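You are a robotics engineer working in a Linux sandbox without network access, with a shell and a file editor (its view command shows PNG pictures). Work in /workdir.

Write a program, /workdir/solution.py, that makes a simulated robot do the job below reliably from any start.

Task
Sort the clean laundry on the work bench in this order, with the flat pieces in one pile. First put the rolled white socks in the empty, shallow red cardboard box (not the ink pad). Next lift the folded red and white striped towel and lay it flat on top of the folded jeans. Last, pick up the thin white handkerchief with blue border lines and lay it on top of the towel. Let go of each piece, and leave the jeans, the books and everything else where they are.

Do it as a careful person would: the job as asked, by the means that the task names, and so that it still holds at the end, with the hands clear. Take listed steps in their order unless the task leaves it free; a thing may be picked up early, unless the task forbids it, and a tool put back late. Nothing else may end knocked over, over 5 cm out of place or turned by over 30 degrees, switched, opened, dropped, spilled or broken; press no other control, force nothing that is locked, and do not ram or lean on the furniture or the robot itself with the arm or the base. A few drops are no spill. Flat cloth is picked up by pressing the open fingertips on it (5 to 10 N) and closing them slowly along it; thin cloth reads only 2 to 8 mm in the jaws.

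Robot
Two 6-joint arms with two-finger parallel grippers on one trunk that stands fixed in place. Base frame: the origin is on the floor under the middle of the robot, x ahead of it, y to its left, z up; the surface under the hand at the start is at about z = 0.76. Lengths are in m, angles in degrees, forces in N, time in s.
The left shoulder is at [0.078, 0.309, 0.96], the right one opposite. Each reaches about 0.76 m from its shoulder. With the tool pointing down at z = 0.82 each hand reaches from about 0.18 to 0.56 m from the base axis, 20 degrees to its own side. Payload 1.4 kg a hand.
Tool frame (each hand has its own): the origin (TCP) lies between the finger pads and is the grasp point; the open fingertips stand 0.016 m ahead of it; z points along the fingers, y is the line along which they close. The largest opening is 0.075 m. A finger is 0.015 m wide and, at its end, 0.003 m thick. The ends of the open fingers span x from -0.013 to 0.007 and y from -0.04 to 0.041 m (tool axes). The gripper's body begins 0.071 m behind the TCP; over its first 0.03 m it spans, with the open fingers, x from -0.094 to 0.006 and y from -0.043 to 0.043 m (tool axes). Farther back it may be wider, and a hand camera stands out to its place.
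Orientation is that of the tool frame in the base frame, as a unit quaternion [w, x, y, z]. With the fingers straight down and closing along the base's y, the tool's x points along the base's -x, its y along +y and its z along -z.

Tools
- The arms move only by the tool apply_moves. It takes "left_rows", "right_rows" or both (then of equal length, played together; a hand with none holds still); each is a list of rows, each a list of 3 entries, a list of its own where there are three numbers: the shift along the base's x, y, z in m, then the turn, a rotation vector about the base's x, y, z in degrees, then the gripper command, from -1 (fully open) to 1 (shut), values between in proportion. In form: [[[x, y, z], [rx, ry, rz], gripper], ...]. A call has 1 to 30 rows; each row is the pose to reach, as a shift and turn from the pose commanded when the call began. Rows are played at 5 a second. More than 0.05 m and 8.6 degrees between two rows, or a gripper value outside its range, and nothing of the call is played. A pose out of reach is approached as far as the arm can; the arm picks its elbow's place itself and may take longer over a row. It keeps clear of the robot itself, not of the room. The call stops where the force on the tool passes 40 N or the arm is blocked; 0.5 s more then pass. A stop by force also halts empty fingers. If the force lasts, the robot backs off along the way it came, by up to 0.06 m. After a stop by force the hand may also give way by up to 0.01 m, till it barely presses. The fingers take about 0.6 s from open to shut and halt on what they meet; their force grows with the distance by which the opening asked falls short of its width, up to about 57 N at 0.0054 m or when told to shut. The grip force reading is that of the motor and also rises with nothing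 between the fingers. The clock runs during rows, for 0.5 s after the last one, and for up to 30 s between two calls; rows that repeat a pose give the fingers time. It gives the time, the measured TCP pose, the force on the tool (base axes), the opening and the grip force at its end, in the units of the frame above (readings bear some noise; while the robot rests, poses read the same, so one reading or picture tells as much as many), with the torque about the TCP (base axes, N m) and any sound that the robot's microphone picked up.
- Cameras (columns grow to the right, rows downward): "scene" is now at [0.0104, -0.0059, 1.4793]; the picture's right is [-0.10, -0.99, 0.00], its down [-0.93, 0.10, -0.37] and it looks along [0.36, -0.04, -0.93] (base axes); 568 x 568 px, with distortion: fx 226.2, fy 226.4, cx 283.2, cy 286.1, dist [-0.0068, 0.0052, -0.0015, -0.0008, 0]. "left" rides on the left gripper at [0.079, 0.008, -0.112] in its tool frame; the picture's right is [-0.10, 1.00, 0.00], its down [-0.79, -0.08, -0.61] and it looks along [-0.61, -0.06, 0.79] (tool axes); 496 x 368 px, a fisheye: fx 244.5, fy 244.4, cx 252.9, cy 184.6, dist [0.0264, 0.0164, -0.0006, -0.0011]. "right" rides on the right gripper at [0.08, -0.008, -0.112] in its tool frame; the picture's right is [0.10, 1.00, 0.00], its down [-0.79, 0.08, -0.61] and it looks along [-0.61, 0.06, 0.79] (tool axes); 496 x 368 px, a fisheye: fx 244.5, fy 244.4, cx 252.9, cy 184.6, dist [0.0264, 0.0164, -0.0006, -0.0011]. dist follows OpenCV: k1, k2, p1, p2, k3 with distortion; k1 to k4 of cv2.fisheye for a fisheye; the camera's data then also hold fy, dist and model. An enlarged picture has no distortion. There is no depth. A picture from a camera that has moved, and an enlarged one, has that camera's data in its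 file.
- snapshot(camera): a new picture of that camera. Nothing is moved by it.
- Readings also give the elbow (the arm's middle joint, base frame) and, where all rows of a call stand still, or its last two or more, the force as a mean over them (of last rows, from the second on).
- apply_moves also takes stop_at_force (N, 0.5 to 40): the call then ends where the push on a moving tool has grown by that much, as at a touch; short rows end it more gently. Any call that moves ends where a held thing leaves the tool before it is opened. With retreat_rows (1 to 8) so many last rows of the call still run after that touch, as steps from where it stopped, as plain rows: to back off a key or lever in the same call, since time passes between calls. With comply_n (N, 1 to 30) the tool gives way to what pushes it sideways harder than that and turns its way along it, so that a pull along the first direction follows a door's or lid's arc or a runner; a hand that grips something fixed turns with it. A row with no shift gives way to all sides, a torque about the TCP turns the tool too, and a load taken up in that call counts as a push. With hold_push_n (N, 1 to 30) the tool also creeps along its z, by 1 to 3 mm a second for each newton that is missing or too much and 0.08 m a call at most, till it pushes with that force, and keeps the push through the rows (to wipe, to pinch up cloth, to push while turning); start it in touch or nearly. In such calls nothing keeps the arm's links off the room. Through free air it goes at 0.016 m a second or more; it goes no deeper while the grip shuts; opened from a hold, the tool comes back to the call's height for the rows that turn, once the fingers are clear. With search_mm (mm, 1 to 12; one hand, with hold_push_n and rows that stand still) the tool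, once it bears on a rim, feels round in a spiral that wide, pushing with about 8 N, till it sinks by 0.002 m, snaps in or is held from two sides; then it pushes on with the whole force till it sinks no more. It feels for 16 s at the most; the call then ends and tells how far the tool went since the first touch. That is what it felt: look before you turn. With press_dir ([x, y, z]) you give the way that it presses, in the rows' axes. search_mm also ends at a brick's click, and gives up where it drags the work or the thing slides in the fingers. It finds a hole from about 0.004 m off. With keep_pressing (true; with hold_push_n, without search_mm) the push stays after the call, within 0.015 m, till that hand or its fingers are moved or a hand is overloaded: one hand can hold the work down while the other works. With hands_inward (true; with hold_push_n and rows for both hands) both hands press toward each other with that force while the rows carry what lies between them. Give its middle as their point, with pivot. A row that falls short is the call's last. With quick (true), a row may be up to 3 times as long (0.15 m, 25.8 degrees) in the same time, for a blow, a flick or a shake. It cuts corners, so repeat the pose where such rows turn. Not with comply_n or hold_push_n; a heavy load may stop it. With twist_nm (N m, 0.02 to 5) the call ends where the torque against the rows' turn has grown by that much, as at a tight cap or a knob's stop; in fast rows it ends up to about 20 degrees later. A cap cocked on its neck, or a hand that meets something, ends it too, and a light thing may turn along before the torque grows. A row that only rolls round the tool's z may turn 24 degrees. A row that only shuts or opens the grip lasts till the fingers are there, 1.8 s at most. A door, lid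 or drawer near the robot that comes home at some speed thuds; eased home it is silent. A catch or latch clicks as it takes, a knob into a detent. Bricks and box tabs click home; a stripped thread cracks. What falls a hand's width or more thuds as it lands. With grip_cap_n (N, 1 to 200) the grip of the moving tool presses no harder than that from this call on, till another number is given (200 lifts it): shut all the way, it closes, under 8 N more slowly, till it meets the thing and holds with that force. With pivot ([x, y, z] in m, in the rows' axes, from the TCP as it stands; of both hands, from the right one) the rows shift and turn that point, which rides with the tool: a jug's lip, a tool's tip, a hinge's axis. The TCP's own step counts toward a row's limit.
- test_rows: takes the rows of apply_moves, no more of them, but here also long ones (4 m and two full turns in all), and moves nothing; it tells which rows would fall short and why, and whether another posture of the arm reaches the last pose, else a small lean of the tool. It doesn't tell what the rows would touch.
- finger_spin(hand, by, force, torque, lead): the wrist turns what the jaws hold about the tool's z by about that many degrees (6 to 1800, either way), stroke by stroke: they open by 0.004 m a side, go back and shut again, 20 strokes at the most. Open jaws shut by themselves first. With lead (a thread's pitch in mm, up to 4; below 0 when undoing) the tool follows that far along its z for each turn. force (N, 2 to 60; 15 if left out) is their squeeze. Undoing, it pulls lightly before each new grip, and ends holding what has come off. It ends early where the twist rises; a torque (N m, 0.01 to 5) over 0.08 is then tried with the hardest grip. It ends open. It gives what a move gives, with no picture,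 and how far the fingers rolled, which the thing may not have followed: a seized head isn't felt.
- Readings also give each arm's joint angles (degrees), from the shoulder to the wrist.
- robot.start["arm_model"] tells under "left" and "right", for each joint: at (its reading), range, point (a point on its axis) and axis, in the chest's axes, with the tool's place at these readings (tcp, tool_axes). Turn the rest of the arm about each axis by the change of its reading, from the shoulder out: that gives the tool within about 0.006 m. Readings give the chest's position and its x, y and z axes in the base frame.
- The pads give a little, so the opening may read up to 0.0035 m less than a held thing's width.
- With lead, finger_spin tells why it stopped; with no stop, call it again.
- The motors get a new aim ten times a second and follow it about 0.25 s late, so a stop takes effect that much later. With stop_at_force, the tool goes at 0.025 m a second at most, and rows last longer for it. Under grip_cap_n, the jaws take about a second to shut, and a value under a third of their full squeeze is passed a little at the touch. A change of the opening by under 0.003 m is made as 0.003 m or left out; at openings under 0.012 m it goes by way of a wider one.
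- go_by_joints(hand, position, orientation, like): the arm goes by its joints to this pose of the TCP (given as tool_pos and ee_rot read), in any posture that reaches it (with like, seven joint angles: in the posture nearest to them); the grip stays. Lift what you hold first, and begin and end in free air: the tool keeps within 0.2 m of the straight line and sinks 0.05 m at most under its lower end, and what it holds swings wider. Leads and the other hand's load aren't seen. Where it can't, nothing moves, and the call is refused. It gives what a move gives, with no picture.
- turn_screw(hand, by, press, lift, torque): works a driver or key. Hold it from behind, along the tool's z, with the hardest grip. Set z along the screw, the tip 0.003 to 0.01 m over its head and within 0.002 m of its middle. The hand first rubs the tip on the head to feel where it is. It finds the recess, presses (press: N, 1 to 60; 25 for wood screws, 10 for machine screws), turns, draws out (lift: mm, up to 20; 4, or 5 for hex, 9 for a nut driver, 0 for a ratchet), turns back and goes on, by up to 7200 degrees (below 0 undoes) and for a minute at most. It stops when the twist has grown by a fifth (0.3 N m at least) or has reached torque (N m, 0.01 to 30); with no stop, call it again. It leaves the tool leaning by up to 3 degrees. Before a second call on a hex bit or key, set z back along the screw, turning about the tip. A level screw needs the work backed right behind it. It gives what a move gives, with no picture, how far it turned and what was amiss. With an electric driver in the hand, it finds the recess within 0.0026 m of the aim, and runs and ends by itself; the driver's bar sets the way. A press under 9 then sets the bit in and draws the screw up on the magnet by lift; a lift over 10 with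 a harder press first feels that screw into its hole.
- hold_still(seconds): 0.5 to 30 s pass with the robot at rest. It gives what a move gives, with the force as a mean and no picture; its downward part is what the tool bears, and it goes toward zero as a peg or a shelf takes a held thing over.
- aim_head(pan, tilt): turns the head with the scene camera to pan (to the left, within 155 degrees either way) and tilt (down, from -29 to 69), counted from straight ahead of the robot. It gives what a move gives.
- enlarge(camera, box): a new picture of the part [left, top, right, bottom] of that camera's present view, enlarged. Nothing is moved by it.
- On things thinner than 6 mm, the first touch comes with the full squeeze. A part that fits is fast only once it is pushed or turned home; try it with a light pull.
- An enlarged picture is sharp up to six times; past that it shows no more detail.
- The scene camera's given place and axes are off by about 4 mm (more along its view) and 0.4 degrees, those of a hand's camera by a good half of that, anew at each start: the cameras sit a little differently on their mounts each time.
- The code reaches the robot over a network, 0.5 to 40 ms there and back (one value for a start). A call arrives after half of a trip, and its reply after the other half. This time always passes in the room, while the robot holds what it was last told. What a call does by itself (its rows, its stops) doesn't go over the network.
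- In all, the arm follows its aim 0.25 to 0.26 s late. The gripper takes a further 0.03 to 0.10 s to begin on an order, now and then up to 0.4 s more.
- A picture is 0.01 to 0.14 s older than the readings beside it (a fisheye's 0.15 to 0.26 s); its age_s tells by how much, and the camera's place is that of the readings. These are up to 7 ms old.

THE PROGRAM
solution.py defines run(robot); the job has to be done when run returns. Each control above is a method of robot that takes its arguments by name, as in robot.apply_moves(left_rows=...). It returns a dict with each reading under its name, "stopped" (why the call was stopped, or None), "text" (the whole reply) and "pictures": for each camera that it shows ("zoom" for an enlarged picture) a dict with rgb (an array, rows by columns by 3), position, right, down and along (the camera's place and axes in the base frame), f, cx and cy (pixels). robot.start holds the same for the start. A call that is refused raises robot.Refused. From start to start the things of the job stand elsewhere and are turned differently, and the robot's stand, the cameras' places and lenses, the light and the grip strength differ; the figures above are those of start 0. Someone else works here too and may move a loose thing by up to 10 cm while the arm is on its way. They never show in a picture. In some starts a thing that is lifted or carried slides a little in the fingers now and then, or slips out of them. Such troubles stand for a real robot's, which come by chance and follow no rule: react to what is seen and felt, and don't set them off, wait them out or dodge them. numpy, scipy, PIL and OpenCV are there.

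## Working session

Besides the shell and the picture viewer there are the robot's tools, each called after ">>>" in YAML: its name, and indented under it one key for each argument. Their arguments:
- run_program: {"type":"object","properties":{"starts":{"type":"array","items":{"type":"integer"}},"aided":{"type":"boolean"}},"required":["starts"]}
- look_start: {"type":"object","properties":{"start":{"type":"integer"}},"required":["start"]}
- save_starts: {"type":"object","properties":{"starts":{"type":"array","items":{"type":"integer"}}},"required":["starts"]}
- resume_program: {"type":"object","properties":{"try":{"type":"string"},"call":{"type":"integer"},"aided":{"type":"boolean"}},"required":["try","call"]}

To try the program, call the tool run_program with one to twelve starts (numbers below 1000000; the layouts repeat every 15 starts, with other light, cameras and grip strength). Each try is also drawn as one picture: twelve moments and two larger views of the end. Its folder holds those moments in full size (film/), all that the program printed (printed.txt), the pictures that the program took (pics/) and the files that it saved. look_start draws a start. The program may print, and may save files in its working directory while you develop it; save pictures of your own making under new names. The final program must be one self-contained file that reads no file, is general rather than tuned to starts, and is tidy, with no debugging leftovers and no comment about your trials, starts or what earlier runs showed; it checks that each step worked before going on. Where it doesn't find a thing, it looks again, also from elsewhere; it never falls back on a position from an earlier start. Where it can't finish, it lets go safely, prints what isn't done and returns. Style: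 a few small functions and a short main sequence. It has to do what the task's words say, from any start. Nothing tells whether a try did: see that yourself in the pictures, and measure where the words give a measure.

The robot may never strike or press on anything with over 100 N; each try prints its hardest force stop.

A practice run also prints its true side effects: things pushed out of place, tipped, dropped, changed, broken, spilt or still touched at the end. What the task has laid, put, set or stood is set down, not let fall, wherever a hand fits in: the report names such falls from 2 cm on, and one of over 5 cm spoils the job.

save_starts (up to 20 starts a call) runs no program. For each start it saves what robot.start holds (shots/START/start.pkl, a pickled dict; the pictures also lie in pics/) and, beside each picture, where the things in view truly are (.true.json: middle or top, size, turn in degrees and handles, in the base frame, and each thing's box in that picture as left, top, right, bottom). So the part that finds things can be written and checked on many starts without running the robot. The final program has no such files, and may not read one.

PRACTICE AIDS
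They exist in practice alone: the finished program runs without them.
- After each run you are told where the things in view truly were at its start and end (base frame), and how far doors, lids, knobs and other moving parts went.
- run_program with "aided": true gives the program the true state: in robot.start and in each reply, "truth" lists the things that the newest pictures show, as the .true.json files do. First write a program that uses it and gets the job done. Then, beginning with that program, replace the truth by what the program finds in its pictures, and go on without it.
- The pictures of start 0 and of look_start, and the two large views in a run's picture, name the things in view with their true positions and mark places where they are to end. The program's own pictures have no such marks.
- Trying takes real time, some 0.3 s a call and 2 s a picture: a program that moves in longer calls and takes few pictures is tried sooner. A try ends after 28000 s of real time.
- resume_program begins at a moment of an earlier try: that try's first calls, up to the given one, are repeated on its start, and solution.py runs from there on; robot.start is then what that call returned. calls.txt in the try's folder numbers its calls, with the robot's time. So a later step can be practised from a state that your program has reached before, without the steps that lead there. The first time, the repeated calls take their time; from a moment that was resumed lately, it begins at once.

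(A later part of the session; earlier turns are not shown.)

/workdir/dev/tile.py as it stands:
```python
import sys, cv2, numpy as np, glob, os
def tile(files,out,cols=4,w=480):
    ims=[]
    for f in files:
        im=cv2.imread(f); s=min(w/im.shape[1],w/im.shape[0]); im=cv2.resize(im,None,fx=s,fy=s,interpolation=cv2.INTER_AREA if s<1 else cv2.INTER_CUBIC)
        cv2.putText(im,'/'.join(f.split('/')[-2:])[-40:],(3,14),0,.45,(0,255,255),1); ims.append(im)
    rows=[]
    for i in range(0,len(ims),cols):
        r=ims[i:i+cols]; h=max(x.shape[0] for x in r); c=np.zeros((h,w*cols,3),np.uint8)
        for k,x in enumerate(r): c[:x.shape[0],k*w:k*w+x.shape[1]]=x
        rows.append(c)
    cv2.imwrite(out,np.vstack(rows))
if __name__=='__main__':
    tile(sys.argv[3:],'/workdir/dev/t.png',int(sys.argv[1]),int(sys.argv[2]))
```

```bash
cd /workdir; for R in runs/006_start2 runs/006_start10; do echo $R; tail -n +4 $R/log.txt; done; python3 dev/tile.py 4 480 $R/0[2-9]*.png $R/1*.png
```

```text
runs/006_start2
go         t=9.8 left pos [0.608 0.259 0.894] z [ 0.38 -0.21 -0.9 ] F [-13.6, 0.4, -2.1] w 0.0377 q [2, 56, 0, 40, 59, 78, -24]
go         t=9.8 right pos [0.607 0.051 0.892] z [ 0.61  0.39 -0.69] F [-14.1, -9.3, -2.1] w 0.0371 q [32, 63, 0, 38, 32, 90, 0]
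go         t=11.0 left pos [0.609 0.253 0.821] z [ 0.37 -0.21 -0.9 ] F [0.1, 0.9, 1.6] w 0.0377 q [3, 58, 0, 55, 43, 78, -24]
go         t=11.0 right pos [0.599 0.055 0.82 ] z [ 0.57  0.38 -0.73] F [-8.1, -5.9, 1.8] w 0.0371 q [33, 66, 0, 45, 23, 89, 0]
go         t=12.1 left pos [0.604 0.251 0.804] z [ 0.36 -0.22 -0.91] F [8.4, -0.4, 0.5] w 0.0377 q [3, 58, 0, 58, 41, 78, -24]
go         t=12.1 right pos [0.6   0.052 0.807] z [ 0.57  0.38 -0.73] F [0.8, 1.0, 1.7] w 0.0371 q [33, 67, 0, 47, 21, 89, 0]
press      t=14.3 left pos [0.606 0.25  0.795] z [ 0.37 -0.22 -0.9 ] F [4.5, 1.7, 10.6] w 0.0377 q [3, 59, 0, 58, 38, 78, -24]
press      t=16.5 right pos [0.61  0.058 0.805] z [ 0.61  0.4  -0.68] F [-3.1, -1.9, 6.6] w 0.0371 q [33, 68, 0, 48, 16, 89, 0]
shut       t=21.6 left pos [0.614 0.246 0.795] z [ 0.4  -0.24 -0.88] F [-3.5, -0.4, 6.2] w 0.0017 q [3, 59, 0, 59, 35, 77, -24]
shut       t=21.6 right pos [0.615 0.062 0.806] z [ 0.63  0.41 -0.66] F [2.4, 1.0, 4.5] w 0.0012 q [33, 68, 0, 48, 13, 89, 0]
   HK ([0.708, 0.151, 0.78], [[0.601, 0.272, 0.788], [0.597, 0.046, 0.783], [0.828, 0.025, 0.779], [0.827, 0.274, 0.781]], 0.9)
go         t=23.4 left pos [0.59  0.24  0.837] z [ 0.29 -0.24 -0.93] F [-5.3, -2.4, -2.1] w 0.0017 q [4, 58, 0, 50, 53, 77, -23]
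go         t=23.4 right pos [0.58  0.051 0.827] z [ 0.52  0.38 -0.76] F [5.5, 6.7, -2.6] w 0.0012 q [33, 63, 0, 49, 27, 88, 0]
   HK ([0.676, 0.142, 0.789], [[0.574, 0.262, 0.828], [0.558, 0.034, 0.801], [0.792, 0.015, 0.779], [0.794, 0.265, 0.781]], 0.88)
go         t=26.3 left pos [0.6   0.205 1.071] z [ 0.59 -0.33 -0.73] F [-5.4, -1.2, -0.9] w 0.0017 q [6, 49, 0, 18, 71, 74, -17]
go         t=26.3 right pos [0.595 0.007 1.07 ] z [ 0.72  0.42 -0.55] F [6.2, 4.7, 2.2] w 0.0012 q [29, 44, 0, 37, 41, 89, 0]
   HK ([0.619, 0.12, 0.971], [[0.588, 0.225, 1.056], [0.58, -0.005, 1.032], [0.624, 0.018, 0.834], [0.633, 0.259, 0.88]], 0.19)
go         t=29.7 left pos [ 0.642 -0.063  1.05 ] z [ 0.74 -0.61 -0.29] F [-4.6, 1.9, 0.0] w 0.0017 q [30, 49, 0, 48, 9, 81, -2]
go         t=29.7 right pos [ 0.649 -0.268  1.056] z [ 0.75  0.04 -0.66] F [-1.9, 2.1, 0.9] w 0.0012 q [3, 44, 0, 35, 50, 90, 0]
   HK ([0.661, -0.151, 0.957], [[0.64, -0.047, 1.022], [0.626, -0.274, 1.024], [0.667, -0.251, 0.82], [0.651, -0.015, 0.867]], 0.14)
go         t=31.1 left pos [ 0.65  -0.069  1.005] z [ 0.72 -0.6  -0.35] F [2.7, -2.3, 0.7] w 0.0017 q [30, 55, 0, 44, 11, 81, -3]
go         t=31.1 right pos [ 0.645 -0.268  1.008] z [ 0.69  0.03 -0.72] F [-9.6, -0.1, -2.3] w 0.0012 q [3, 45, 0, 42, 47, 90, 0]
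go         t=33.9 left pos [ 0.53  -0.073  0.906] z [ 0.46 -0.38 -0.8 ] F [-12.2, 8.7, -2.7] w 0.0017 q [38, 56, 0, 43, 43, 89, -1]
go         t=33.9 right pos [ 0.527 -0.264  0.895] z [ 0.4   0.03 -0.92] F [4.2, 0.4, -0.7] w 0.0012 q [4, 33, 0, 81, 41, 90, 0]
   HK ([0.59, -0.159, 0.831], [[0.521, -0.046, 0.889], [0.498, -0.273, 0.879], [0.688, -0.256, 0.791], [0.691, -0.048, 0.791]], 0.58)
go         t=36.2 left pos [ 0.431 -0.075  0.816] z [ 0.33 -0.27 -0.9 ] F [0.3, -0.1, -0.1] w 0.0017 q [45, 50, 0, 70, 33, 92, 5]
go         t=36.2 right pos [ 0.427 -0.263  0.824] z [ 0.42  0.05 -0.9 ] F [4.6, 1.4, -1.2] w 0.0012 q [5, 18, 0, 121, 14, 89, 0]
   HK ([0.523, -0.167, 0.795], [[0.421, -0.046, 0.802], [0.399, -0.272, 0.809], [0.637, -0.294, 0.792], [0.645, -0.045, 0.793]], 0.89)
go         t=37.6 left pos [ 0.426 -0.07   0.816] z [ 0.32 -0.25 -0.92] F [4.2, -3.8, 0.3] w 0.0377 q [45, 50, 0, 70, 35, 93, 5]
go         t=37.6 right pos [ 0.424 -0.266  0.822] z [ 0.42  0.02 -0.91] F [-1.0, 0.2, -1.3] w 0.0371 q [5, 18, 0, 122, 14, 91, 0]
go         t=38.9 left pos [ 0.406 -0.069  0.923] z [ 0.31 -0.25 -0.92] F [0.4, 0.6, -3.8] w 0.0377 q [47, 42, 0, 59, 54, 93, 6]
go         t=38.9 right pos [ 0.408 -0.266  0.925] z [ 0.42  0.03 -0.91] F [-0.2, -0.7, -2.5] w 0.0371 q [6, 5, 0, 112, 37, 90, 0]
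go         t=43.4 left pos [0.22  0.475 1.028] z [ 0.17  0.1  -0.98] F [-3.1, -4.4, -4.6] w 0.0377 q [-46, -7, 0, 99, 77, 87, -16]
go         t=43.4 right pos [ 0.221 -0.537  1.037] z [ 0.21 -0.17 -0.96] F [1.2, 2.2, -1.2] w 0.0371 q [-56, 0, 0, 91, 74, 85, -15]
   HK ([0.522, -0.166, 0.794], [[0.404, -0.043, 0.797], [0.397, -0.273, 0.792], [0.637, -0.294, 0.792], [0.646, -0.045, 0.793]], 0.93)
runs/006_start10
go         t=10.6 left pos [0.514 0.42  0.897] z [ 0.37 -0.21 -0.9 ] F [-10.0, -2.8, -1.5] w 0.037 q [-17, 36, 0, 75, 50, 71, -44]
go         t=10.6 right pos [0.526 0.208 0.899] z [ 0.58  0.63 -0.51] F [-11.6, -12.0, 0.4] w 0.0374 q [47, 62, 0, 45, 12, 90, 0]
go         t=11.9 left pos [0.52  0.416 0.818] z [ 0.38 -0.21 -0.9 ] F [0.8, 1.6, 1.8] w 0.037 q [-17, 41, 0, 85, 34, 71, -44]
go         t=11.9 right pos [0.518 0.209 0.809] z [ 0.54  0.61 -0.58] F [-4.4, -5.0, 0.9] w 0.0374 q [48, 71, 0, 46, 7, 90, 0]
go         t=12.6 left pos [0.514 0.414 0.809] z [ 0.37 -0.22 -0.91] F [0.1, 0.2, 2.3] w 0.037 q [-17, 42, 0, 86, 33, 71, -44]
go         t=12.6 right pos [0.518 0.21  0.807] z [ 0.54  0.61 -0.58] F [3.6, 2.1, 4.2] w 0.0374 q [48, 71, 0, 46, 7, 90, 0]
press      t=14.8 left pos [0.516 0.415 0.793] z [ 0.37 -0.22 -0.9 ] F [-0.5, 2.1, 9.5] w 0.0372 q [-17, 43, 0, 88, 30, 71, -44]
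press      t=16.9 right pos [0.518 0.21  0.805] z [ 0.55  0.6  -0.58] F [-6.9, -8.5, 13.9] w 0.0374 q [48, 71, 0, 46, 7, 90, 0]
shut       t=25.9 left pos [0.522 0.413 0.792] z [ 0.4  -0.22 -0.89] F [-0.5, 0.2, 7.6] w 0.0 q [-16, 43, 0, 88, 28, 71, -43]
shut       t=25.9 right pos [0.518 0.21  0.804] z [ 0.55  0.6  -0.58] F [-9.9, -11.6, 13.2] w 0.0 q [48, 71, 0, 46, 7, 90, 0]
   HK ([0.621, 0.323, 0.779], [[0.506, 0.451, 0.779], [0.492, 0.206, 0.78], [0.74, 0.194, 0.779], [0.748, 0.442, 0.781]], 0.99)
go         t=27.8 left pos [0.502 0.412 0.844] z [ 0.31 -0.22 -0.93] F [3.0, 0.6, -1.5] w 0.0 q [-16, 39, 0, 82, 44, 72, -44]
go         t=27.8 right pos [0.516 0.208 0.816] z [ 0.55  0.62 -0.55] F [10.0, 9.8, -2.5] w 0.0 q [48, 68, 0, 52, 3, 89, 0]
   HK ([0.62, 0.322, 0.779], [[0.5, 0.451, 0.779], [0.492, 0.205, 0.78], [0.74, 0.194, 0.779], [0.748, 0.442, 0.781]], 1.0)
go         t=30.9 left pos [0.514 0.372 1.054] z [ 0.38 -0.2  -0.9 ] F [-4.5, -0.1, -2.7] w 0.0 q [-11, 40, 0, 31, 87, 74, -38]
      ! left hand out of reach, approached as far as the arm can: row 13 (row 13: joint 4 at its end (1 is at the shoulder); short by 0.019 m and 0.0 degrees)
go         t=30.9 right pos [0.513 0.167 1.06 ] z [ 0.62  0.65 -0.45] F [-5.7, -4.4, -4.8] w 0.0 q [45, 46, 0, 42, 27, 89, 0]
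      ! left hand out of reach, approached as far as the arm can: row 13 (row 13: joint 4 at its end (1 is at the shoulder); short by 0.019 m and 0.0 degrees)
   HK ([0.62, 0.322, 0.779], [[0.5, 0.451, 0.779], [0.492, 0.205, 0.78], [0.74, 0.194, 0.779], [0.748, 0.442, 0.781]], 1.0)
go         t=34.5 left pos [0.572 0.097 1.061] z [ 0.51 -0.43 -0.74] F [-2.4, 1.5, -0.7] w 0.0 q [18, 47, 0, 24, 67, 75, -16]
go         t=34.5 right pos [ 0.573 -0.098  1.069] z [ 0.64  0.25 -0.73] F [3.7, 1.1, 1.9] w 0.0 q [21, 41, 0, 34, 60, 89, 0]
   HK ([0.62, 0.322, 0.779], [[0.5, 0.451, 0.779], [0.492, 0.205, 0.78], [0.74, 0.194, 0.779], [0.748, 0.442, 0.781]], 1.0)
go         t=36.2 left pos [0.577 0.094 1.004] z [ 0.45 -0.38 -0.81] F [6.9, -1.5, 2.9] w 0.0 q [19, 50, 0, 31, 64, 78, -16]
go         t=36.2 right pos [ 0.573 -0.098  1.012] z [ 0.55  0.21 -0.81] F [-6.3, -1.7, -2.9] w 0.0 q [21, 45, 0, 38, 60, 90, 0]
go         t=38.9 left pos [0.453 0.094 0.903] z [ 0.31 -0.27 -0.91] F [5.0, -1.9, -0.2] w 0.0 q [26, 27, 0, 88, 40, 84, -12]
go         t=38.9 right pos [ 0.452 -0.099  0.897] z [ 0.35  0.18 -0.92] F [4.1, 2.6, 0.0] w 0.0 q [27, 27, 0, 90, 39, 90, 0]
   HK ([0.62, 0.322, 0.779], [[0.5, 0.451, 0.779], [0.492, 0.205, 0.78], [0.74, 0.194, 0.779], [0.748, 0.442, 0.781]], 1.0)
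go         t=41.5 left pos [0.352 0.094 0.823] z [ 0.33 -0.27 -0.91] F [3.9, -2.3, -2.6] w 0.0 q [34, 16, 0, 124, 14, 88, -4]
go         t=41.5 right pos [ 0.351 -0.096  0.824] z [ 0.35  0.24 -0.91] F [1.4, -0.1, -1.4] w 0.0 q [35, 16, 0, 125, 13, 89, 0]
   HK ([0.62, 0.322, 0.779], [[0.5, 0.451, 0.779], [0.492, 0.205, 0.78], [0.74, 0.194, 0.779], [0.748, 0.442, 0.781]], 1.0)
go         t=42.8 left pos [0.352 0.092 0.823] z [ 0.33 -0.27 -0.91] F [2.5, -1.8, -0.4] w 0.0381 q [35, 16, 0, 124, 13, 88, -4]
go         t=42.8 right pos [ 0.352 -0.096  0.824] z [ 0.35  0.24 -0.9 ] F [2.2, 1.9, -0.2] w 0.0381 q [35, 16, 0, 125, 13, 90, 0]
go         t=44.1 left pos [0.33  0.094 0.925] z [ 0.32 -0.27 -0.91] F [-1.1, 1.4, -3.1] w 0.0381 q [36, 3, 0, 115, 37, 88, -2]
go         t=44.1 right pos [ 0.332 -0.1    0.924] z [ 0.34  0.25 -0.91] F [2.6, 0.9, -1.6] w 0.0381 q [36, 2, 0, 115, 37, 89, 0]
go         t=47.8 left pos [0.222 0.477 1.024] z [ 0.17  0.09 -0.98] F [-1.9, -5.7, -5.5] w 0.0381 q [-46, -6, 0, 99, 76, 86, -16]
go         t=47.8 right pos [ 0.22  -0.537  1.034] z [ 0.21 -0.17 -0.96] F [-1.9, 4.8, -4.5] w 0.0381 q [-56, 0, 0, 92, 73, 85, -15]
   HK ([0.62, 0.322, 0.779], [[0.5, 0.451, 0.779], [0.492, 0.205, 0.78], [0.74, 0.194, 0.779], [0.748, 0.442, 0.781]], 1.0)
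```

View /workdir/dev/t.png

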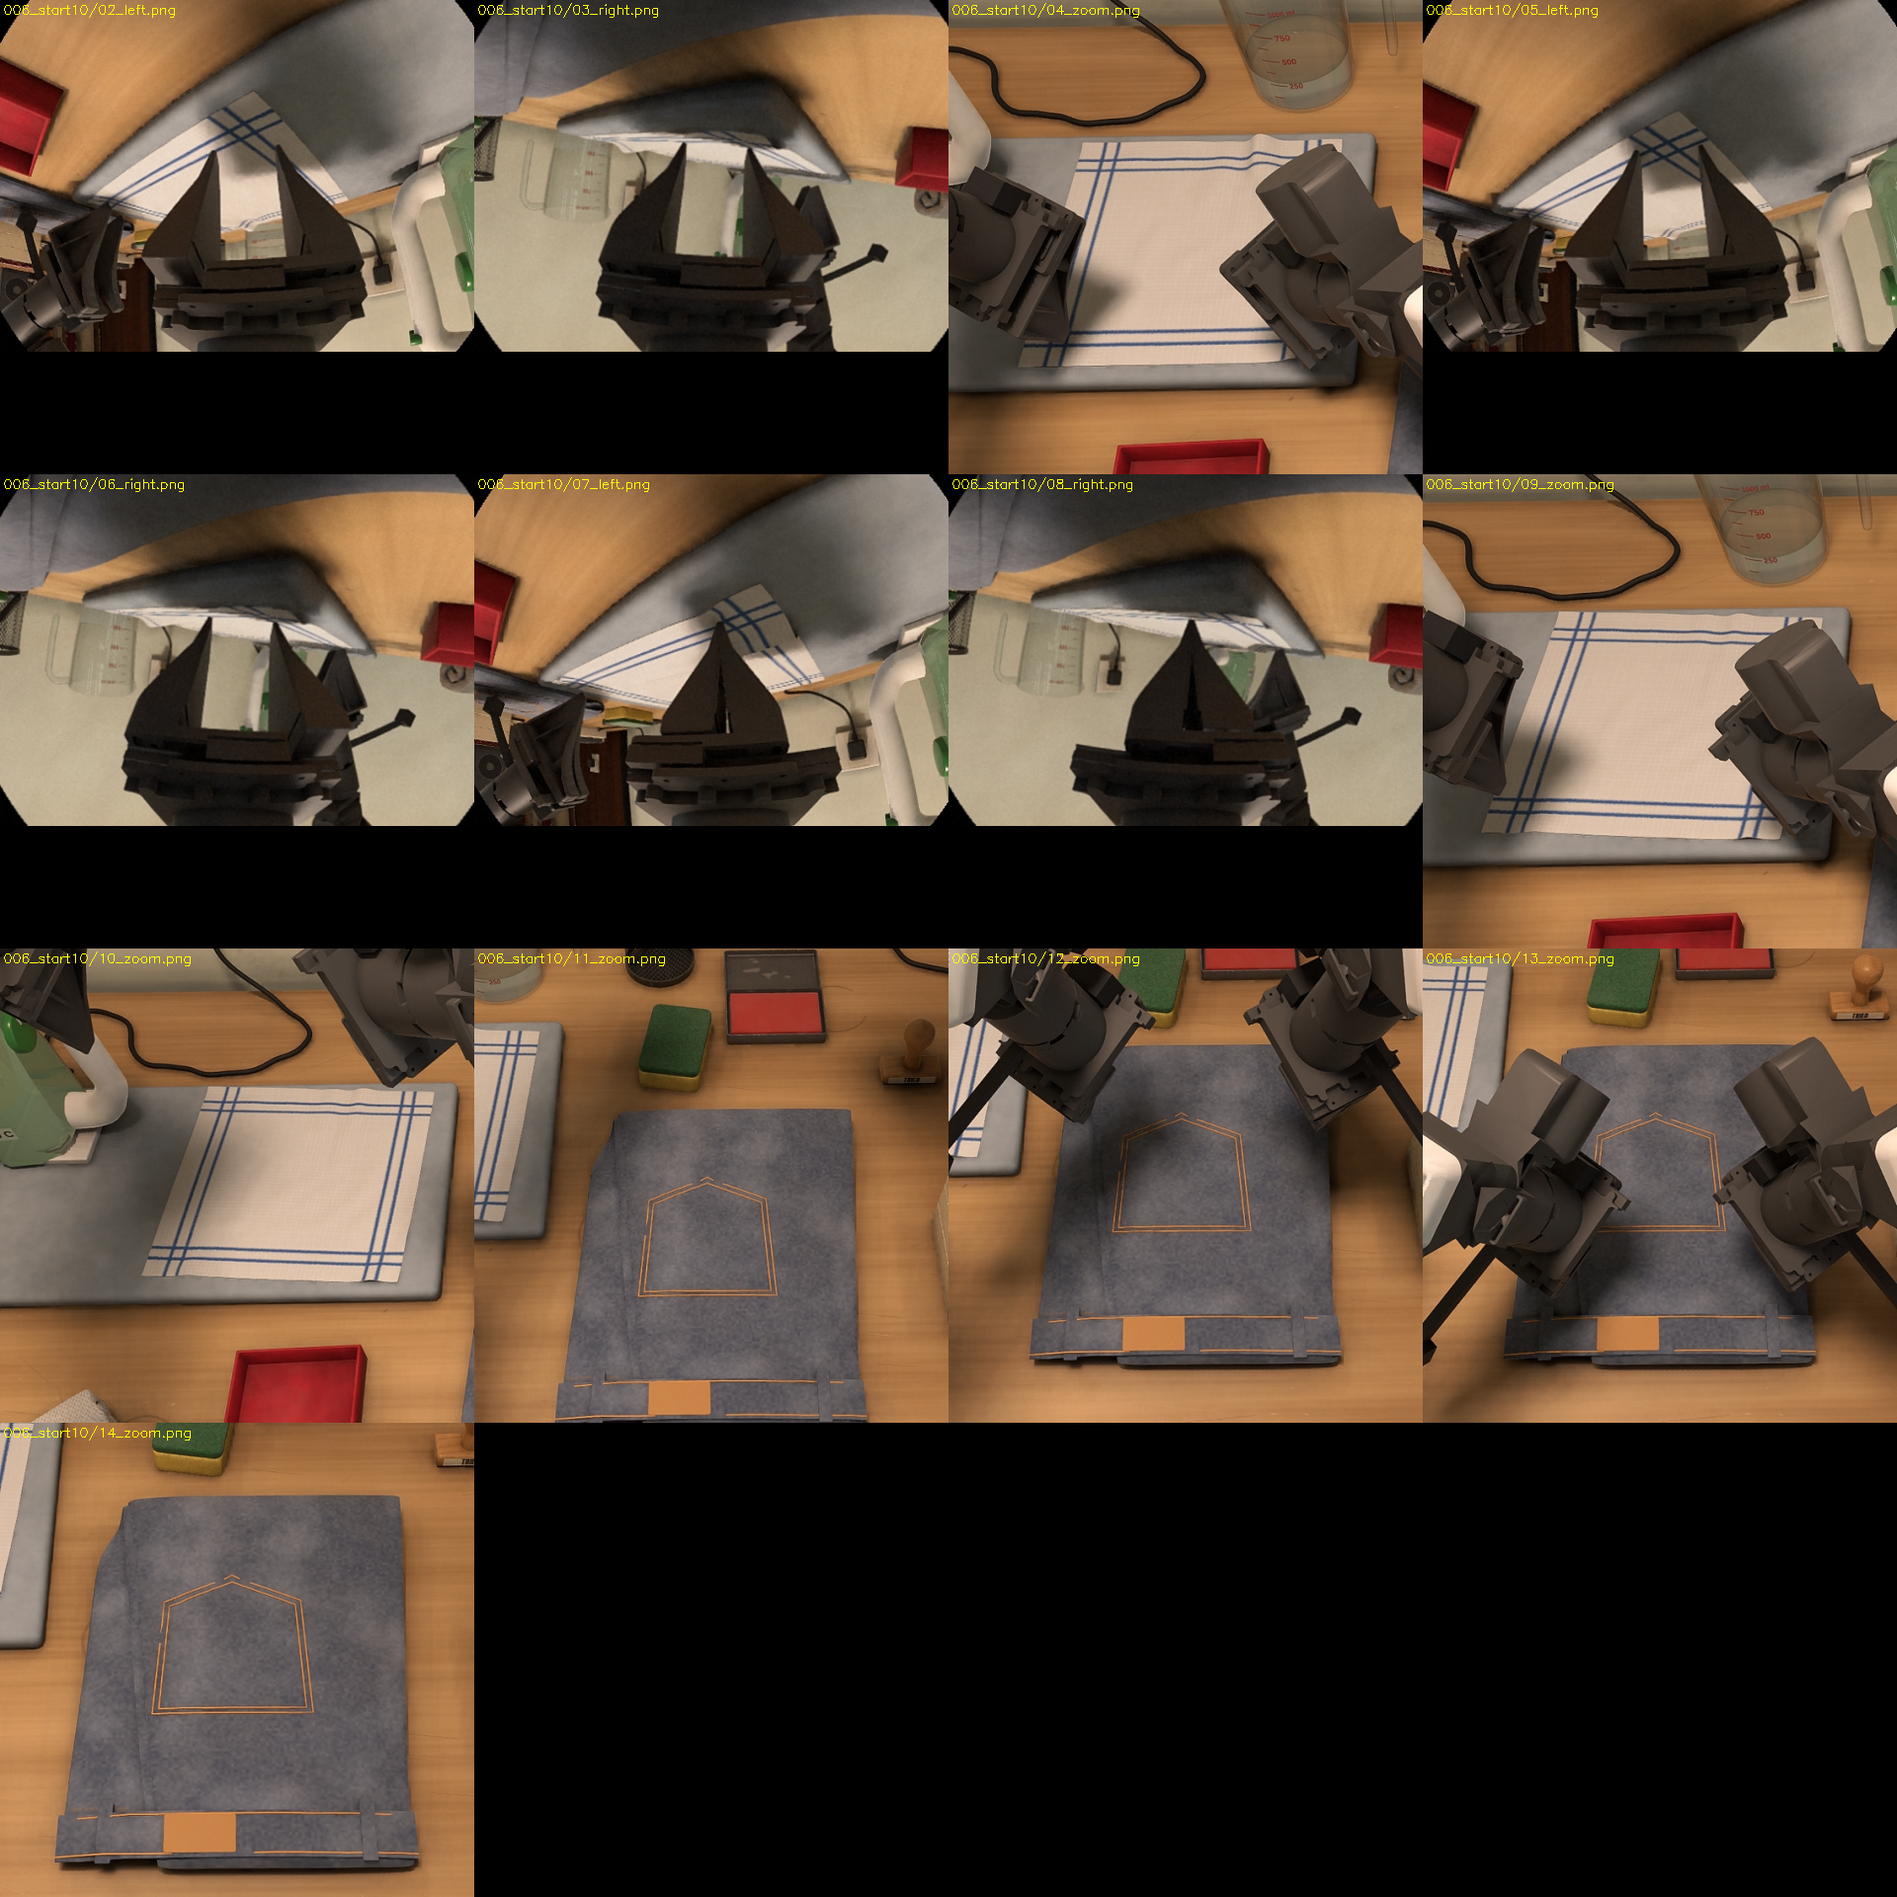

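```bash
cd /workdir; ls; ls dev runs shots; cat dev/lib.py; cat dev/geo.py
```

```text
dev
pics
runs
shots
solution.py
start0
dev:
clear.py
e1.py
e2.py
e3.py
e4.py
e5.py
geo.py
h.png
h0.png
h14.png
h4.png
lib.py
m0.png
m1.png
m2.png
m3.png
mk.sh
mont.py
t.png
t1.py
t2.py
t3.py
tile.py

runs:
002_start0
003_start0
004_start0
005_start3
005_start6
006_start10
006_start2

shots:
0
1
10
11
12
13
14
15
16
17
18
19
2
3
4
5
6
7
8
9
import numpy as np, cv2, time, pickle
from scipy.spatial.transform import Rotation as Rot
np.set_printoptions(precision=4,suppress=True,linewidth=200)
DOWN=np.diag([-1.,1,-1])
def ori(yaw=0,pitch=0,roll=0):
    # pitch>0: fingers point forward; roll about tool z
    return (Rot.from_euler('z',yaw,degrees=True)*Rot.from_euler('y',-pitch,degrees=True)*Rot.from_matrix(DOWN)*Rot.from_euler('z',roll,degrees=True))
def log(*a):
    with open('log.txt','a') as f: __builtins__['print'](*a,file=f) if isinstance(__builtins__,dict) else __builtins__.print(*a,file=f)
class Bot:
    def __init__(s,robot):
        s.r=robot; s.last=robot.start; s.g={'left':-1.,'right':-1.}; s.n=0
        for h in s.g:
            if s.last[h+'_grip_width']<0.06: s.g[h]=1.
    def pos(s,h): return np.array(s.last[h+'_tool_pos'])
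    def rot(s,h):
        w,x,y,z=s.last[h+'_ee_rot']; return Rot.from_quat([x,y,z,w])
    def show(s,h,tag=''):
        l=s.last; print=log
        print(f"{tag:10s} t={l['clock']:.1f} {h} pos",s.pos(h).round(3),'z',s.rot(h).as_matrix()[:,2].round(2),'F',l[h+'_ft_force'],'w',l[h+'_grip_width'],'q',[int(x) for x in l[h+'_joint angles']])
        for ln in l['text'].split('\n'):
            if not ln.startswith(('clock','left_','right_','chest','head','left joints','right joints')): print('      !',ln[:170])
    def call(s,**kw):
        s.last=s.r.apply_moves(**kw); return s.last
    def go(s,step=0.03,astep=6,tag='go',hold=0,**kw):
        T={h:kw.pop(h) for h in ('left','right') if h in kw}
        D={}; n=1
        for h,t in T.items():
            d=np.array(t[0])-s.pos(h); rv=np.degrees((t[1]*s.rot(h).inv()).as_rotvec()) if len(t)>1 and t[1] is not None else np.zeros(3)
            D[h]=(d,rv,t[2] if len(t)>2 else s.g[h]); n=max(n,int(np.ceil(np.linalg.norm(d)/step)),int(np.ceil(np.linalg.norm(rv)/astep)))
        n=min(n,30-hold)
        rows={}
        for h,(d,rv,g) in D.items():
            rows[h+'_rows']=[[(d*min(k,n)/n).tolist(),(rv*min(k,n)/n).tolist(),float(s.g[h]+(g-s.g[h])*min(k,n)/n)] for k in range(1,n+1+hold)]; s.g[h]=g
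        s.call(**rows,**kw)
        for h in T: s.show(h,tag)
    def rel(s,h,d,n=1,g=None,rv=(0,0,0),tag='rel',hold=0,**kw):
        g=s.g[h] if g is None else g; d=np.array(d,float); rv=np.array(rv,float)
        rows=[[(d*min(k,n)/n).tolist(),(rv*min(k,n)/n).tolist(),float(s.g[h]+(g-s.g[h])*min(k,n)/n)] for k in range(1,n+1+hold)]; s.g[h]=g
        s.call(**{h+'_rows':rows},**kw); s.show(h,tag)
    def save(s,p,name):
        s.n+=1; cv2.imwrite(f'{s.n:02d}_{name}.png',p['rgb'][...,::-1]); pickle.dump(p,open(f'{s.n:02d}_{name}.pkl','wb'))
    def snap(s,c,name=''):
        r=s.r.snapshot(camera=c); p=r['pictures'][c]; s.save(p,c+name); s.scene=p if c=='scene' else getattr(s,'scene',None); s.tr=r.get('truth'); return p
    def zoom(s,P,half=47,name=''):
        p=getattr(s,'scene',None) or s.r.start['pictures']['scene']
        d=np.array(P)-p['position']; u=p['f']*(d@p['right'])/(d@p['along'])+p['cx']; v=p['f']*(d@p['down'])/(d@p['along'])+p['cy']
        r=s.r.enlarge(camera='scene',box=[int(u-half),int(v-half),int(u+half),int(v+half)]); s.tr=r.get('truth'); s.save(r['pictures']['zoom'],'zoom'+name); return r['pictures']['zoom']
    def T(s,name):
        for t in s.tr:
            if t['name']==name: return t
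import pickle, numpy as np, cv2, json
from scipy.spatial.transform import Rotation as Rot
def load(i): return pickle.load(open(f'/workdir/shots/{i}/start.pkl','rb'))
def truth(i):
    T={}
    for c in ['left','right','scene']:
        for t in json.load(open(f'/workdir/shots/{i}/pics/000_{c}.true.json'))['things']: T[t['name']]=t
    return T
def project(p,P):
    P=np.asarray(P,float); d=P-np.asarray(p['position'])
    x,y,z=d@np.asarray(p['right']),d@np.asarray(p['down']),d@np.asarray(p['along'])
    k=p.get('dist'); m=p.get('model')
    if m=='fisheye':
        r=np.hypot(x,y)+1e-12; t=np.arctan2(r,z); td=t*(1+k[0]*t**2+k[1]*t**4+k[2]*t**6+k[3]*t**8)
        a,b=x/r*td,y/r*td
    else:
        a,b=x/z,y/z
        if k is not None:
            r2=a*a+b*b; g=1+k[0]*r2+k[1]*r2**2+k[4]*r2**3
            a,b=a*g+2*k[2]*a*b+k[3]*(r2+2*a*a), b*g+k[2]*(r2+2*b*b)+2*k[3]*a*b
    return np.stack([p['f']*a+p['cx'],p.get('fy',p['f'])*b+p['cy']],-1)
def ray(p,uv):
    uv=np.asarray(uv,float).reshape(-1,1,2)
    K=np.array([[p['f'],0,p['cx']],[0,p.get('fy',p['f']),p['cy']],[0,0,1]])
    if p.get('model')=='fisheye': n=cv2.fisheye.undistortPoints(uv,K,np.array(p['dist'],float))
    else: n=cv2.undistortPoints(uv,K,np.array(p['dist'],float) if p.get('dist') is not None else None)
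    n=n.reshape(-1,2)
    d=n[:,:1]*np.asarray(p['right'])+n[:,1:]*np.asarray(p['down'])+np.asarray(p['along'])
    return d/np.linalg.norm(d,axis=1,keepdims=True)
def hit(p,uv,z):
    d=ray(p,uv); o=np.asarray(p['position']); return o+d*((z-o[2])/d[:,2:])
def fk(m,q,pts=False):
    R=np.eye(3); t=np.zeros(3); P=[]
    for a0,a,p,ax in zip(m['at'],q,m['point'],m['axis']):
        p=np.array(p); P.append(R@p+t+[0,0,.96])
        r=Rot.from_rotvec(np.array(ax)*np.radians(a-a0)).as_matrix()
        t=t+R@(p-r@p); R=R@r
    pos=R@np.array(m['tcp'])+t+[0,0,.96]; Rt=R@np.array(m['tool_axes']).T
    return (pos,Rt,P) if pts else (pos,Rt)
def ik(m,pos,R,q0=None):
    from scipy.optimize import least_squares
    idx=[0,1,3,4,5,6]; lo=np.array(m['range'])[idx,0]; hi=np.array(m['range'])[idx,1]
    q=np.array(q0 if q0 is not None else m['at'],float)
    def f(x):
        q[idx]=x; p,r=fk(m,q); return np.r_[(p-pos)*1000,Rot.from_matrix(r@R.T).as_rotvec()*200]
    s=least_squares(f,np.clip(q[idx],lo+.1,hi-.1),bounds=(lo,hi)); q[idx]=s.x
    return q.copy(),np.linalg.norm(s.fun)
DOWN=np.diag([-1.,1,-1])
def ori(yaw=0,pitch=0,roll=0):
    return (Rot.from_euler('z',yaw,degrees=True)*Rot.from_euler('y',-pitch,degrees=True)*Rot.from_matrix(DOWN)*Rot.from_euler('z',roll,degrees=True)).as_matrix()
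L1=.264; L2=np.hypot(.245,.06); A2=np.degrees(np.arctan2(.06,.245))
def aik(h,pos,R):
    """analytic ik: returns yaw(az), q2,q3,q4,q5dev,q6, j4 point"""
    S=np.array([.06,.3 if h=='left' else -.3,.96])
    W=pos-.166*R[:,2]-.044*R[:,0]; d=W-S; az=np.arctan2(d[1],d[0])
    e=np.array([np.cos(az),np.sin(az),0]); n=np.array([-e[1],e[0],0]); z=R[:,2]
    q5=np.degrees(np.arcsin(z@n)); p4=np.arctan2(-z[2],z@e)   # dip of link 4
    d4=e*np.cos(p4)+np.array([0,0,-np.sin(p4)])
    J=W-.074*d4; r=(J-S)@e-.02; zz=J[2]-S[2]; D=np.hypot(r,zz)
    c=(D*D-L1*L1-L2*L2)/(2*L1*L2)
    if abs(c)>1: return None
    b=np.arccos(c); q2=np.degrees(np.arctan2(r,zz)-np.arctan2(L2*np.sin(b),L1+L2*np.cos(b))); q3=np.degrees(b)+A2
    q4=np.degrees(p4)+90-q2-q3
    ax5=np.cross(n,d4)  # tool x at zero roll
    q6=np.degrees(np.arctan2(np.cross(ax5,R[:,0])@z,ax5@R[:,0]))
    return np.array([np.degrees(az),q2,q3,q4,q5,q6]),J,W
def margin(q):
    return min(q[1]+88,118-q[1],q[2]-2,175-q[2],88-abs(q[3]),88-abs(q[4]),118-abs(q[5]))
```

```bash
cd /workdir; cat dev/e4.py; echo ------; cat dev/e5.py; echo -----; cat dev/clear.py; cat dev/mk.sh; cat dev/tile.py
```

```text
def run(robot):
    b=Bot(robot)
    b.go(left=([.22,.48,1.02],ori(30,10)),right=([.22,-.54,1.03],ori(-40,15)))
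    robot.aim_head(pan=0,tilt=60)
    b.snap('scene'); T={t['name']:t for t in b.tr}
    t=T['folded tea towel']; c=np.array(t['centre']); j=np.array(T['folded jeans']['centre'])
    a=np.radians(t['yaw']+90); u=np.array([np.cos(a),np.sin(a),0]); v=np.array([-u[1],u[0],0])
    az=-60+np.degrees(a); R=ori(az,80,90); z=R.as_matrix()[:,2]
    tip=c-u*(.082-.017)+v*(.079-.045); G=tip-.016*z
    b.go(left=([.42,.05,1.0],ori(-45,65,45)),step=.04,astep=8)
    b.go(left=(G-.09*z+[0,0,.03],R,-.4),step=.04,astep=8)
    b.go(left=(G-.07*z,R))
    b.snap('left','pre'); b.zoom(G,30,'pre')
    b.go(left=(G,R),step=.015); b.go(left=(G,R))
    b.snap('left','in'); b.zoom(G,30,'in'); print(b.T('folded tea towel'))
    b.rel('left',[0,0,0],6,g=1,hold=2)
    b.snap('left','shut'); print(b.T('folded tea towel'))
    b.rel('left',[0,0,.06],6)
    b.snap('left','up'); b.zoom(c,47,'up'); t=b.T('folded tea towel'); print(t)
    off=b.rot('left').inv().apply(np.array(t['centre'])-b.pos('left')); print('off',off)
    R2=ori(-60,57,90); flat=ori(-60,90,90).apply(off*[1,0,1])
    P=np.array([max(j[0],.39),j[1],.803])-flat
    b.go(left=(P+[0,0,.13],R2),step=.02,astep=3)
    b.snap('left','over'); b.zoom(j,60,'over'); print(b.T('folded tea towel'))
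    b.go(left=(P+[0,0,.09],R2),step=.01)
    b.snap('left','low'); print(b.T('folded tea towel'))
    b.go(left=(P+[0,0,.05],R2),step=.005,grip_cap_n=5)
    b.snap('left','low2'); print(b.T('folded tea towel'))
    b.go(left=(P+[0,0,.02],R2),step=.005)
    b.snap('left','low3'); print(b.T('folded tea towel'))
    b.go(left=(P+[0,0,.01],R2,0),step=.002)
    b.snap('left','open'); print(b.T('folded tea towel'))
    b.rel('left',[-.03,.052,0],8)
    b.snap('left','back'); print(b.T('folded tea towel'))
    b.rel('left',[0,.03,.12],4,g=-1)
    b.zoom(j,60,'end'); print(b.T('folded tea towel'),b.T('folded jeans'))
------
SH={'left':np.array([.06,.3]),'right':np.array([.06,-.3])}
def pitch_for(h,P,lo=20):
    r=np.hypot(*(P[:2]-SH[h]))
    for p in range(lo,85):
        a=np.radians(p); R=r-.24*np.sin(a)+.044*np.cos(a)-.02; Z=P[2]+.24*np.cos(a)+.044*np.sin(a)-.96
        if np.hypot(R,Z)<.508: return p
    return 85
def pose(h,P,az=None,lo=25):
    d=P[:2]-SH[h]; a=np.degrees(np.arctan2(d[1],d[0])) if az is None else az
    R=ori(a,pitch_for(h,P,lo)); return P-.016*R.as_matrix()[:,2],R
def hk(b):
    t=b.T('handkerchief'); log('   HK',t and (t['centre'],t['own_corners'],t['lies_open']))
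def run(robot):
    b=Bot(robot)
    b.go(left=([.22,.48,1.02],ori(30,10)),right=([.22,-.54,1.03],ori(-40,15)))
    robot.aim_head(pan=0,tilt=60)
    b.snap('scene'); T={t['name']:t for t in b.tr}
    t=T['handkerchief']; c=np.array(t['centre']); j=np.array(T['folded jeans']['centre'])
    C={'left':np.array(t['own_corners'][0]),'right':np.array(t['own_corners'][1])}
    P={h:C[h]+(c-C[h])*.04/.175 for h in C}; AZ={'left':-30,'right':None}
    def both(off,g,Q=P,**kw): b.go(**{h:(*pose(h,Q[h]+off,AZ[h]),g) for h in Q},**kw)
    b.go(right=([.4,-.2,1.0],ori(20,30)),step=.04,astep=8)
    both([0,0,.1],0.,step=.04,astep=8)
    both([0,0,.02],0.); both([0,0,.015],0.)
    b.snap('left'); b.snap('right'); b.zoom(c,60)
    for h in P: b.rel(h,[0,0,-.032],6,hold=2,tag='press')
    b.snap('left'); b.snap('right')
    b.call(**{h+'_rows':[[[0,0,0],[0,0,0],min(1,k/10)] for k in range(1,13)] for h in P}); b.g={'left':1.,'right':1.}
    for h in P: b.show(h,'shut')
    b.snap('left'); b.snap('right'); hk(b)
    both([0,0,.08],1.,step=.015)
    b.zoom(c,60); hk(b)
    span=np.linalg.norm(P['left']-P['right'])
    both([0,-.05,.27],1.,step=.02)
    b.zoom(c+[-.1,0,.1],70); hk(b)
    Q={'left':np.array([j[0],j[1]+span/2-.005,.795]),'right':np.array([j[0],j[1]-span/2+.005,.795])}
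    AZ['left']=-40
    both([.125,0,.25],1.,Q,step=.02)
    b.zoom(j+[0,0,.1],70); hk(b)
    both([.125,0,.20],1.,Q,step=.015)
    both([.0,0,.10],1.,Q,step=.015)
    b.zoom(j,70); hk(b)
    both([-.1,0,.012],1.,Q,step=.015)
    b.zoom(j,70); hk(b)
    both([-.1,0,.012],0.,Q,hold=3)
    both([-.12,0,.12],0.,Q)
    b.go(left=([.22,.48,1.02],ori(30,10)),right=([.22,-.54,1.03],ori(-40,15)))
    b.zoom(j,60); hk(b)
-----
from geo import *
np.set_printoptions(precision=3,suppress=True,linewidth=220)
def boxdist(P,c,half,yaw):
    a=np.radians(yaw); R=np.array([[np.cos(a),-np.sin(a),0],[np.sin(a),np.cos(a),0],[0,0,1]])
    d=np.abs((P-c)@R)-half
    return np.linalg.norm(np.maximum(d,0),axis=1)+np.minimum(d.max(1),0)
def body(h,pos,R):
    r=aik(h,pos,R)
    if r is None: return None
    q,J,W=r
    pts=[];rad=[]
    for x in (-.094,-.044,.006):
        for y in (-.043,0,.043):
            for z in (-.071,-.1): pts.append(pos+R@[x,y,z]); rad.append(0)
    pts.append(pos+R@[.086,0,-.122]); rad.append(.016)
    for s in (0,.025,.05): pts.append(W+R[:,2]*s); rad.append(.031)
    pts.append(W-R[:,2]*.02); rad.append(.031)
    az=np.radians(q[0]); e=np.array([np.cos(az),np.sin(az),0]); n=np.array([-e[1],e[0],0]); d4=(W-J)/.074; up=np.cross(d4,n)
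    pts.append(W+up*.05); rad.append(.035)
    pts.append(J); rad.append(.04)
    return q,np.array(pts),np.array(rad)
def obstacles(T,books=True):
    b=T['book']; j=T['folded jeans']; x=T['red card box']
    O={'books':(np.array([*b['centre'][:2],.805]),np.array([.091,.064,.045]),b['yaw']),
       'jeans':(np.array([*j['centre'][:2],.776]),np.array([.135,.17,.016]),j['yaw']),
       'socks':(np.array([*x['centre'][:2],.793]),np.array([.045,.045,.03]),x['yaw']),
       'box':(np.array(x['centre']),np.array([.056,.085,.013]),x['yaw']),
       'plate':(np.array([.04,0,.88]),np.array([.115,.39,.012]),0),
       'baseR':(np.array([.06,-.3,.94]),np.array([.05,.05,.06]),0),
       'baseL':(np.array([.06,.3,.94]),np.array([.05,.05,.06]),0),
       'table':(np.array([.7,0,.66]),np.array([.55,1,.1]),0)}
    return O
def score(h,pos,R,O,skip=()):
    r=body(h,pos,R)
    if r is None: return -99,-99,'reach'
    q,P,rad=r
    c={k:(boxdist(P,*o)-rad).min() for k,o in O.items() if k not in skip}
    k=min(c,key=c.get)
    return margin(q),c[k]*1000,k
if __name__=='__main__':
  for h,roll,ths in (('right',90,(0,15,30,45,60,75,90)),('left',90,(-30,-45,-60,-75,-90,-105)),('left',-90,(-15,-30,-45,-60,-75,-90))):
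   for dip in (25,35,45):
    print(h,roll,'dip',dip,ths)
    for i in range(15):
        T=truth(i); O=obstacles(T); c=np.array([*T['folded jeans']['centre'][:2],.805]); s=''
        if i not in (2,3,4,6,8,9,12,13,14): continue
        for th in ths:
            d=np.array([np.cos(np.radians(th)),np.sin(np.radians(th)),0])
            m,cl,k=score(h,c-.09*d,ori(th,90-dip,roll),O,('jeans','table'))
            s+=f' |{m:4.0f} {cl:4.0f} {k[:3]}'+('*' if m>6 and cl>12 else ' ')
        print(f'  {i:2d}',s)
#!/bin/bash
cat /workdir/dev/lib.py /workdir/dev/$1 > /workdir/solution.py
import sys, cv2, numpy as np, glob, os
def tile(files,out,cols=4,w=480):
    ims=[]
    for f in files:
        im=cv2.imread(f); s=min(w/im.shape[1],w/im.shape[0]); im=cv2.resize(im,None,fx=s,fy=s,interpolation=cv2.INTER_AREA if s<1 else cv2.INTER_CUBIC)
        cv2.putText(im,'/'.join(f.split('/')[-2:])[-40:],(3,14),0,.45,(0,255,255),1); ims.append(im)
    rows=[]
    for i in range(0,len(ims),cols):
        r=ims[i:i+cols]; h=max(x.shape[0] for x in r); c=np.zeros((h,w*cols,3),np.uint8)
        for k,x in enumerate(r): c[:x.shape[0],k*w:k*w+x.shape[1]]=x
        rows.append(c)
    cv2.imwrite(out,np.vstack(rows))
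if __name__=='__main__':
    tile(sys.argv[3:],'/workdir/dev/t.png',int(sys.argv[1]),int(sys.argv[2]))
```

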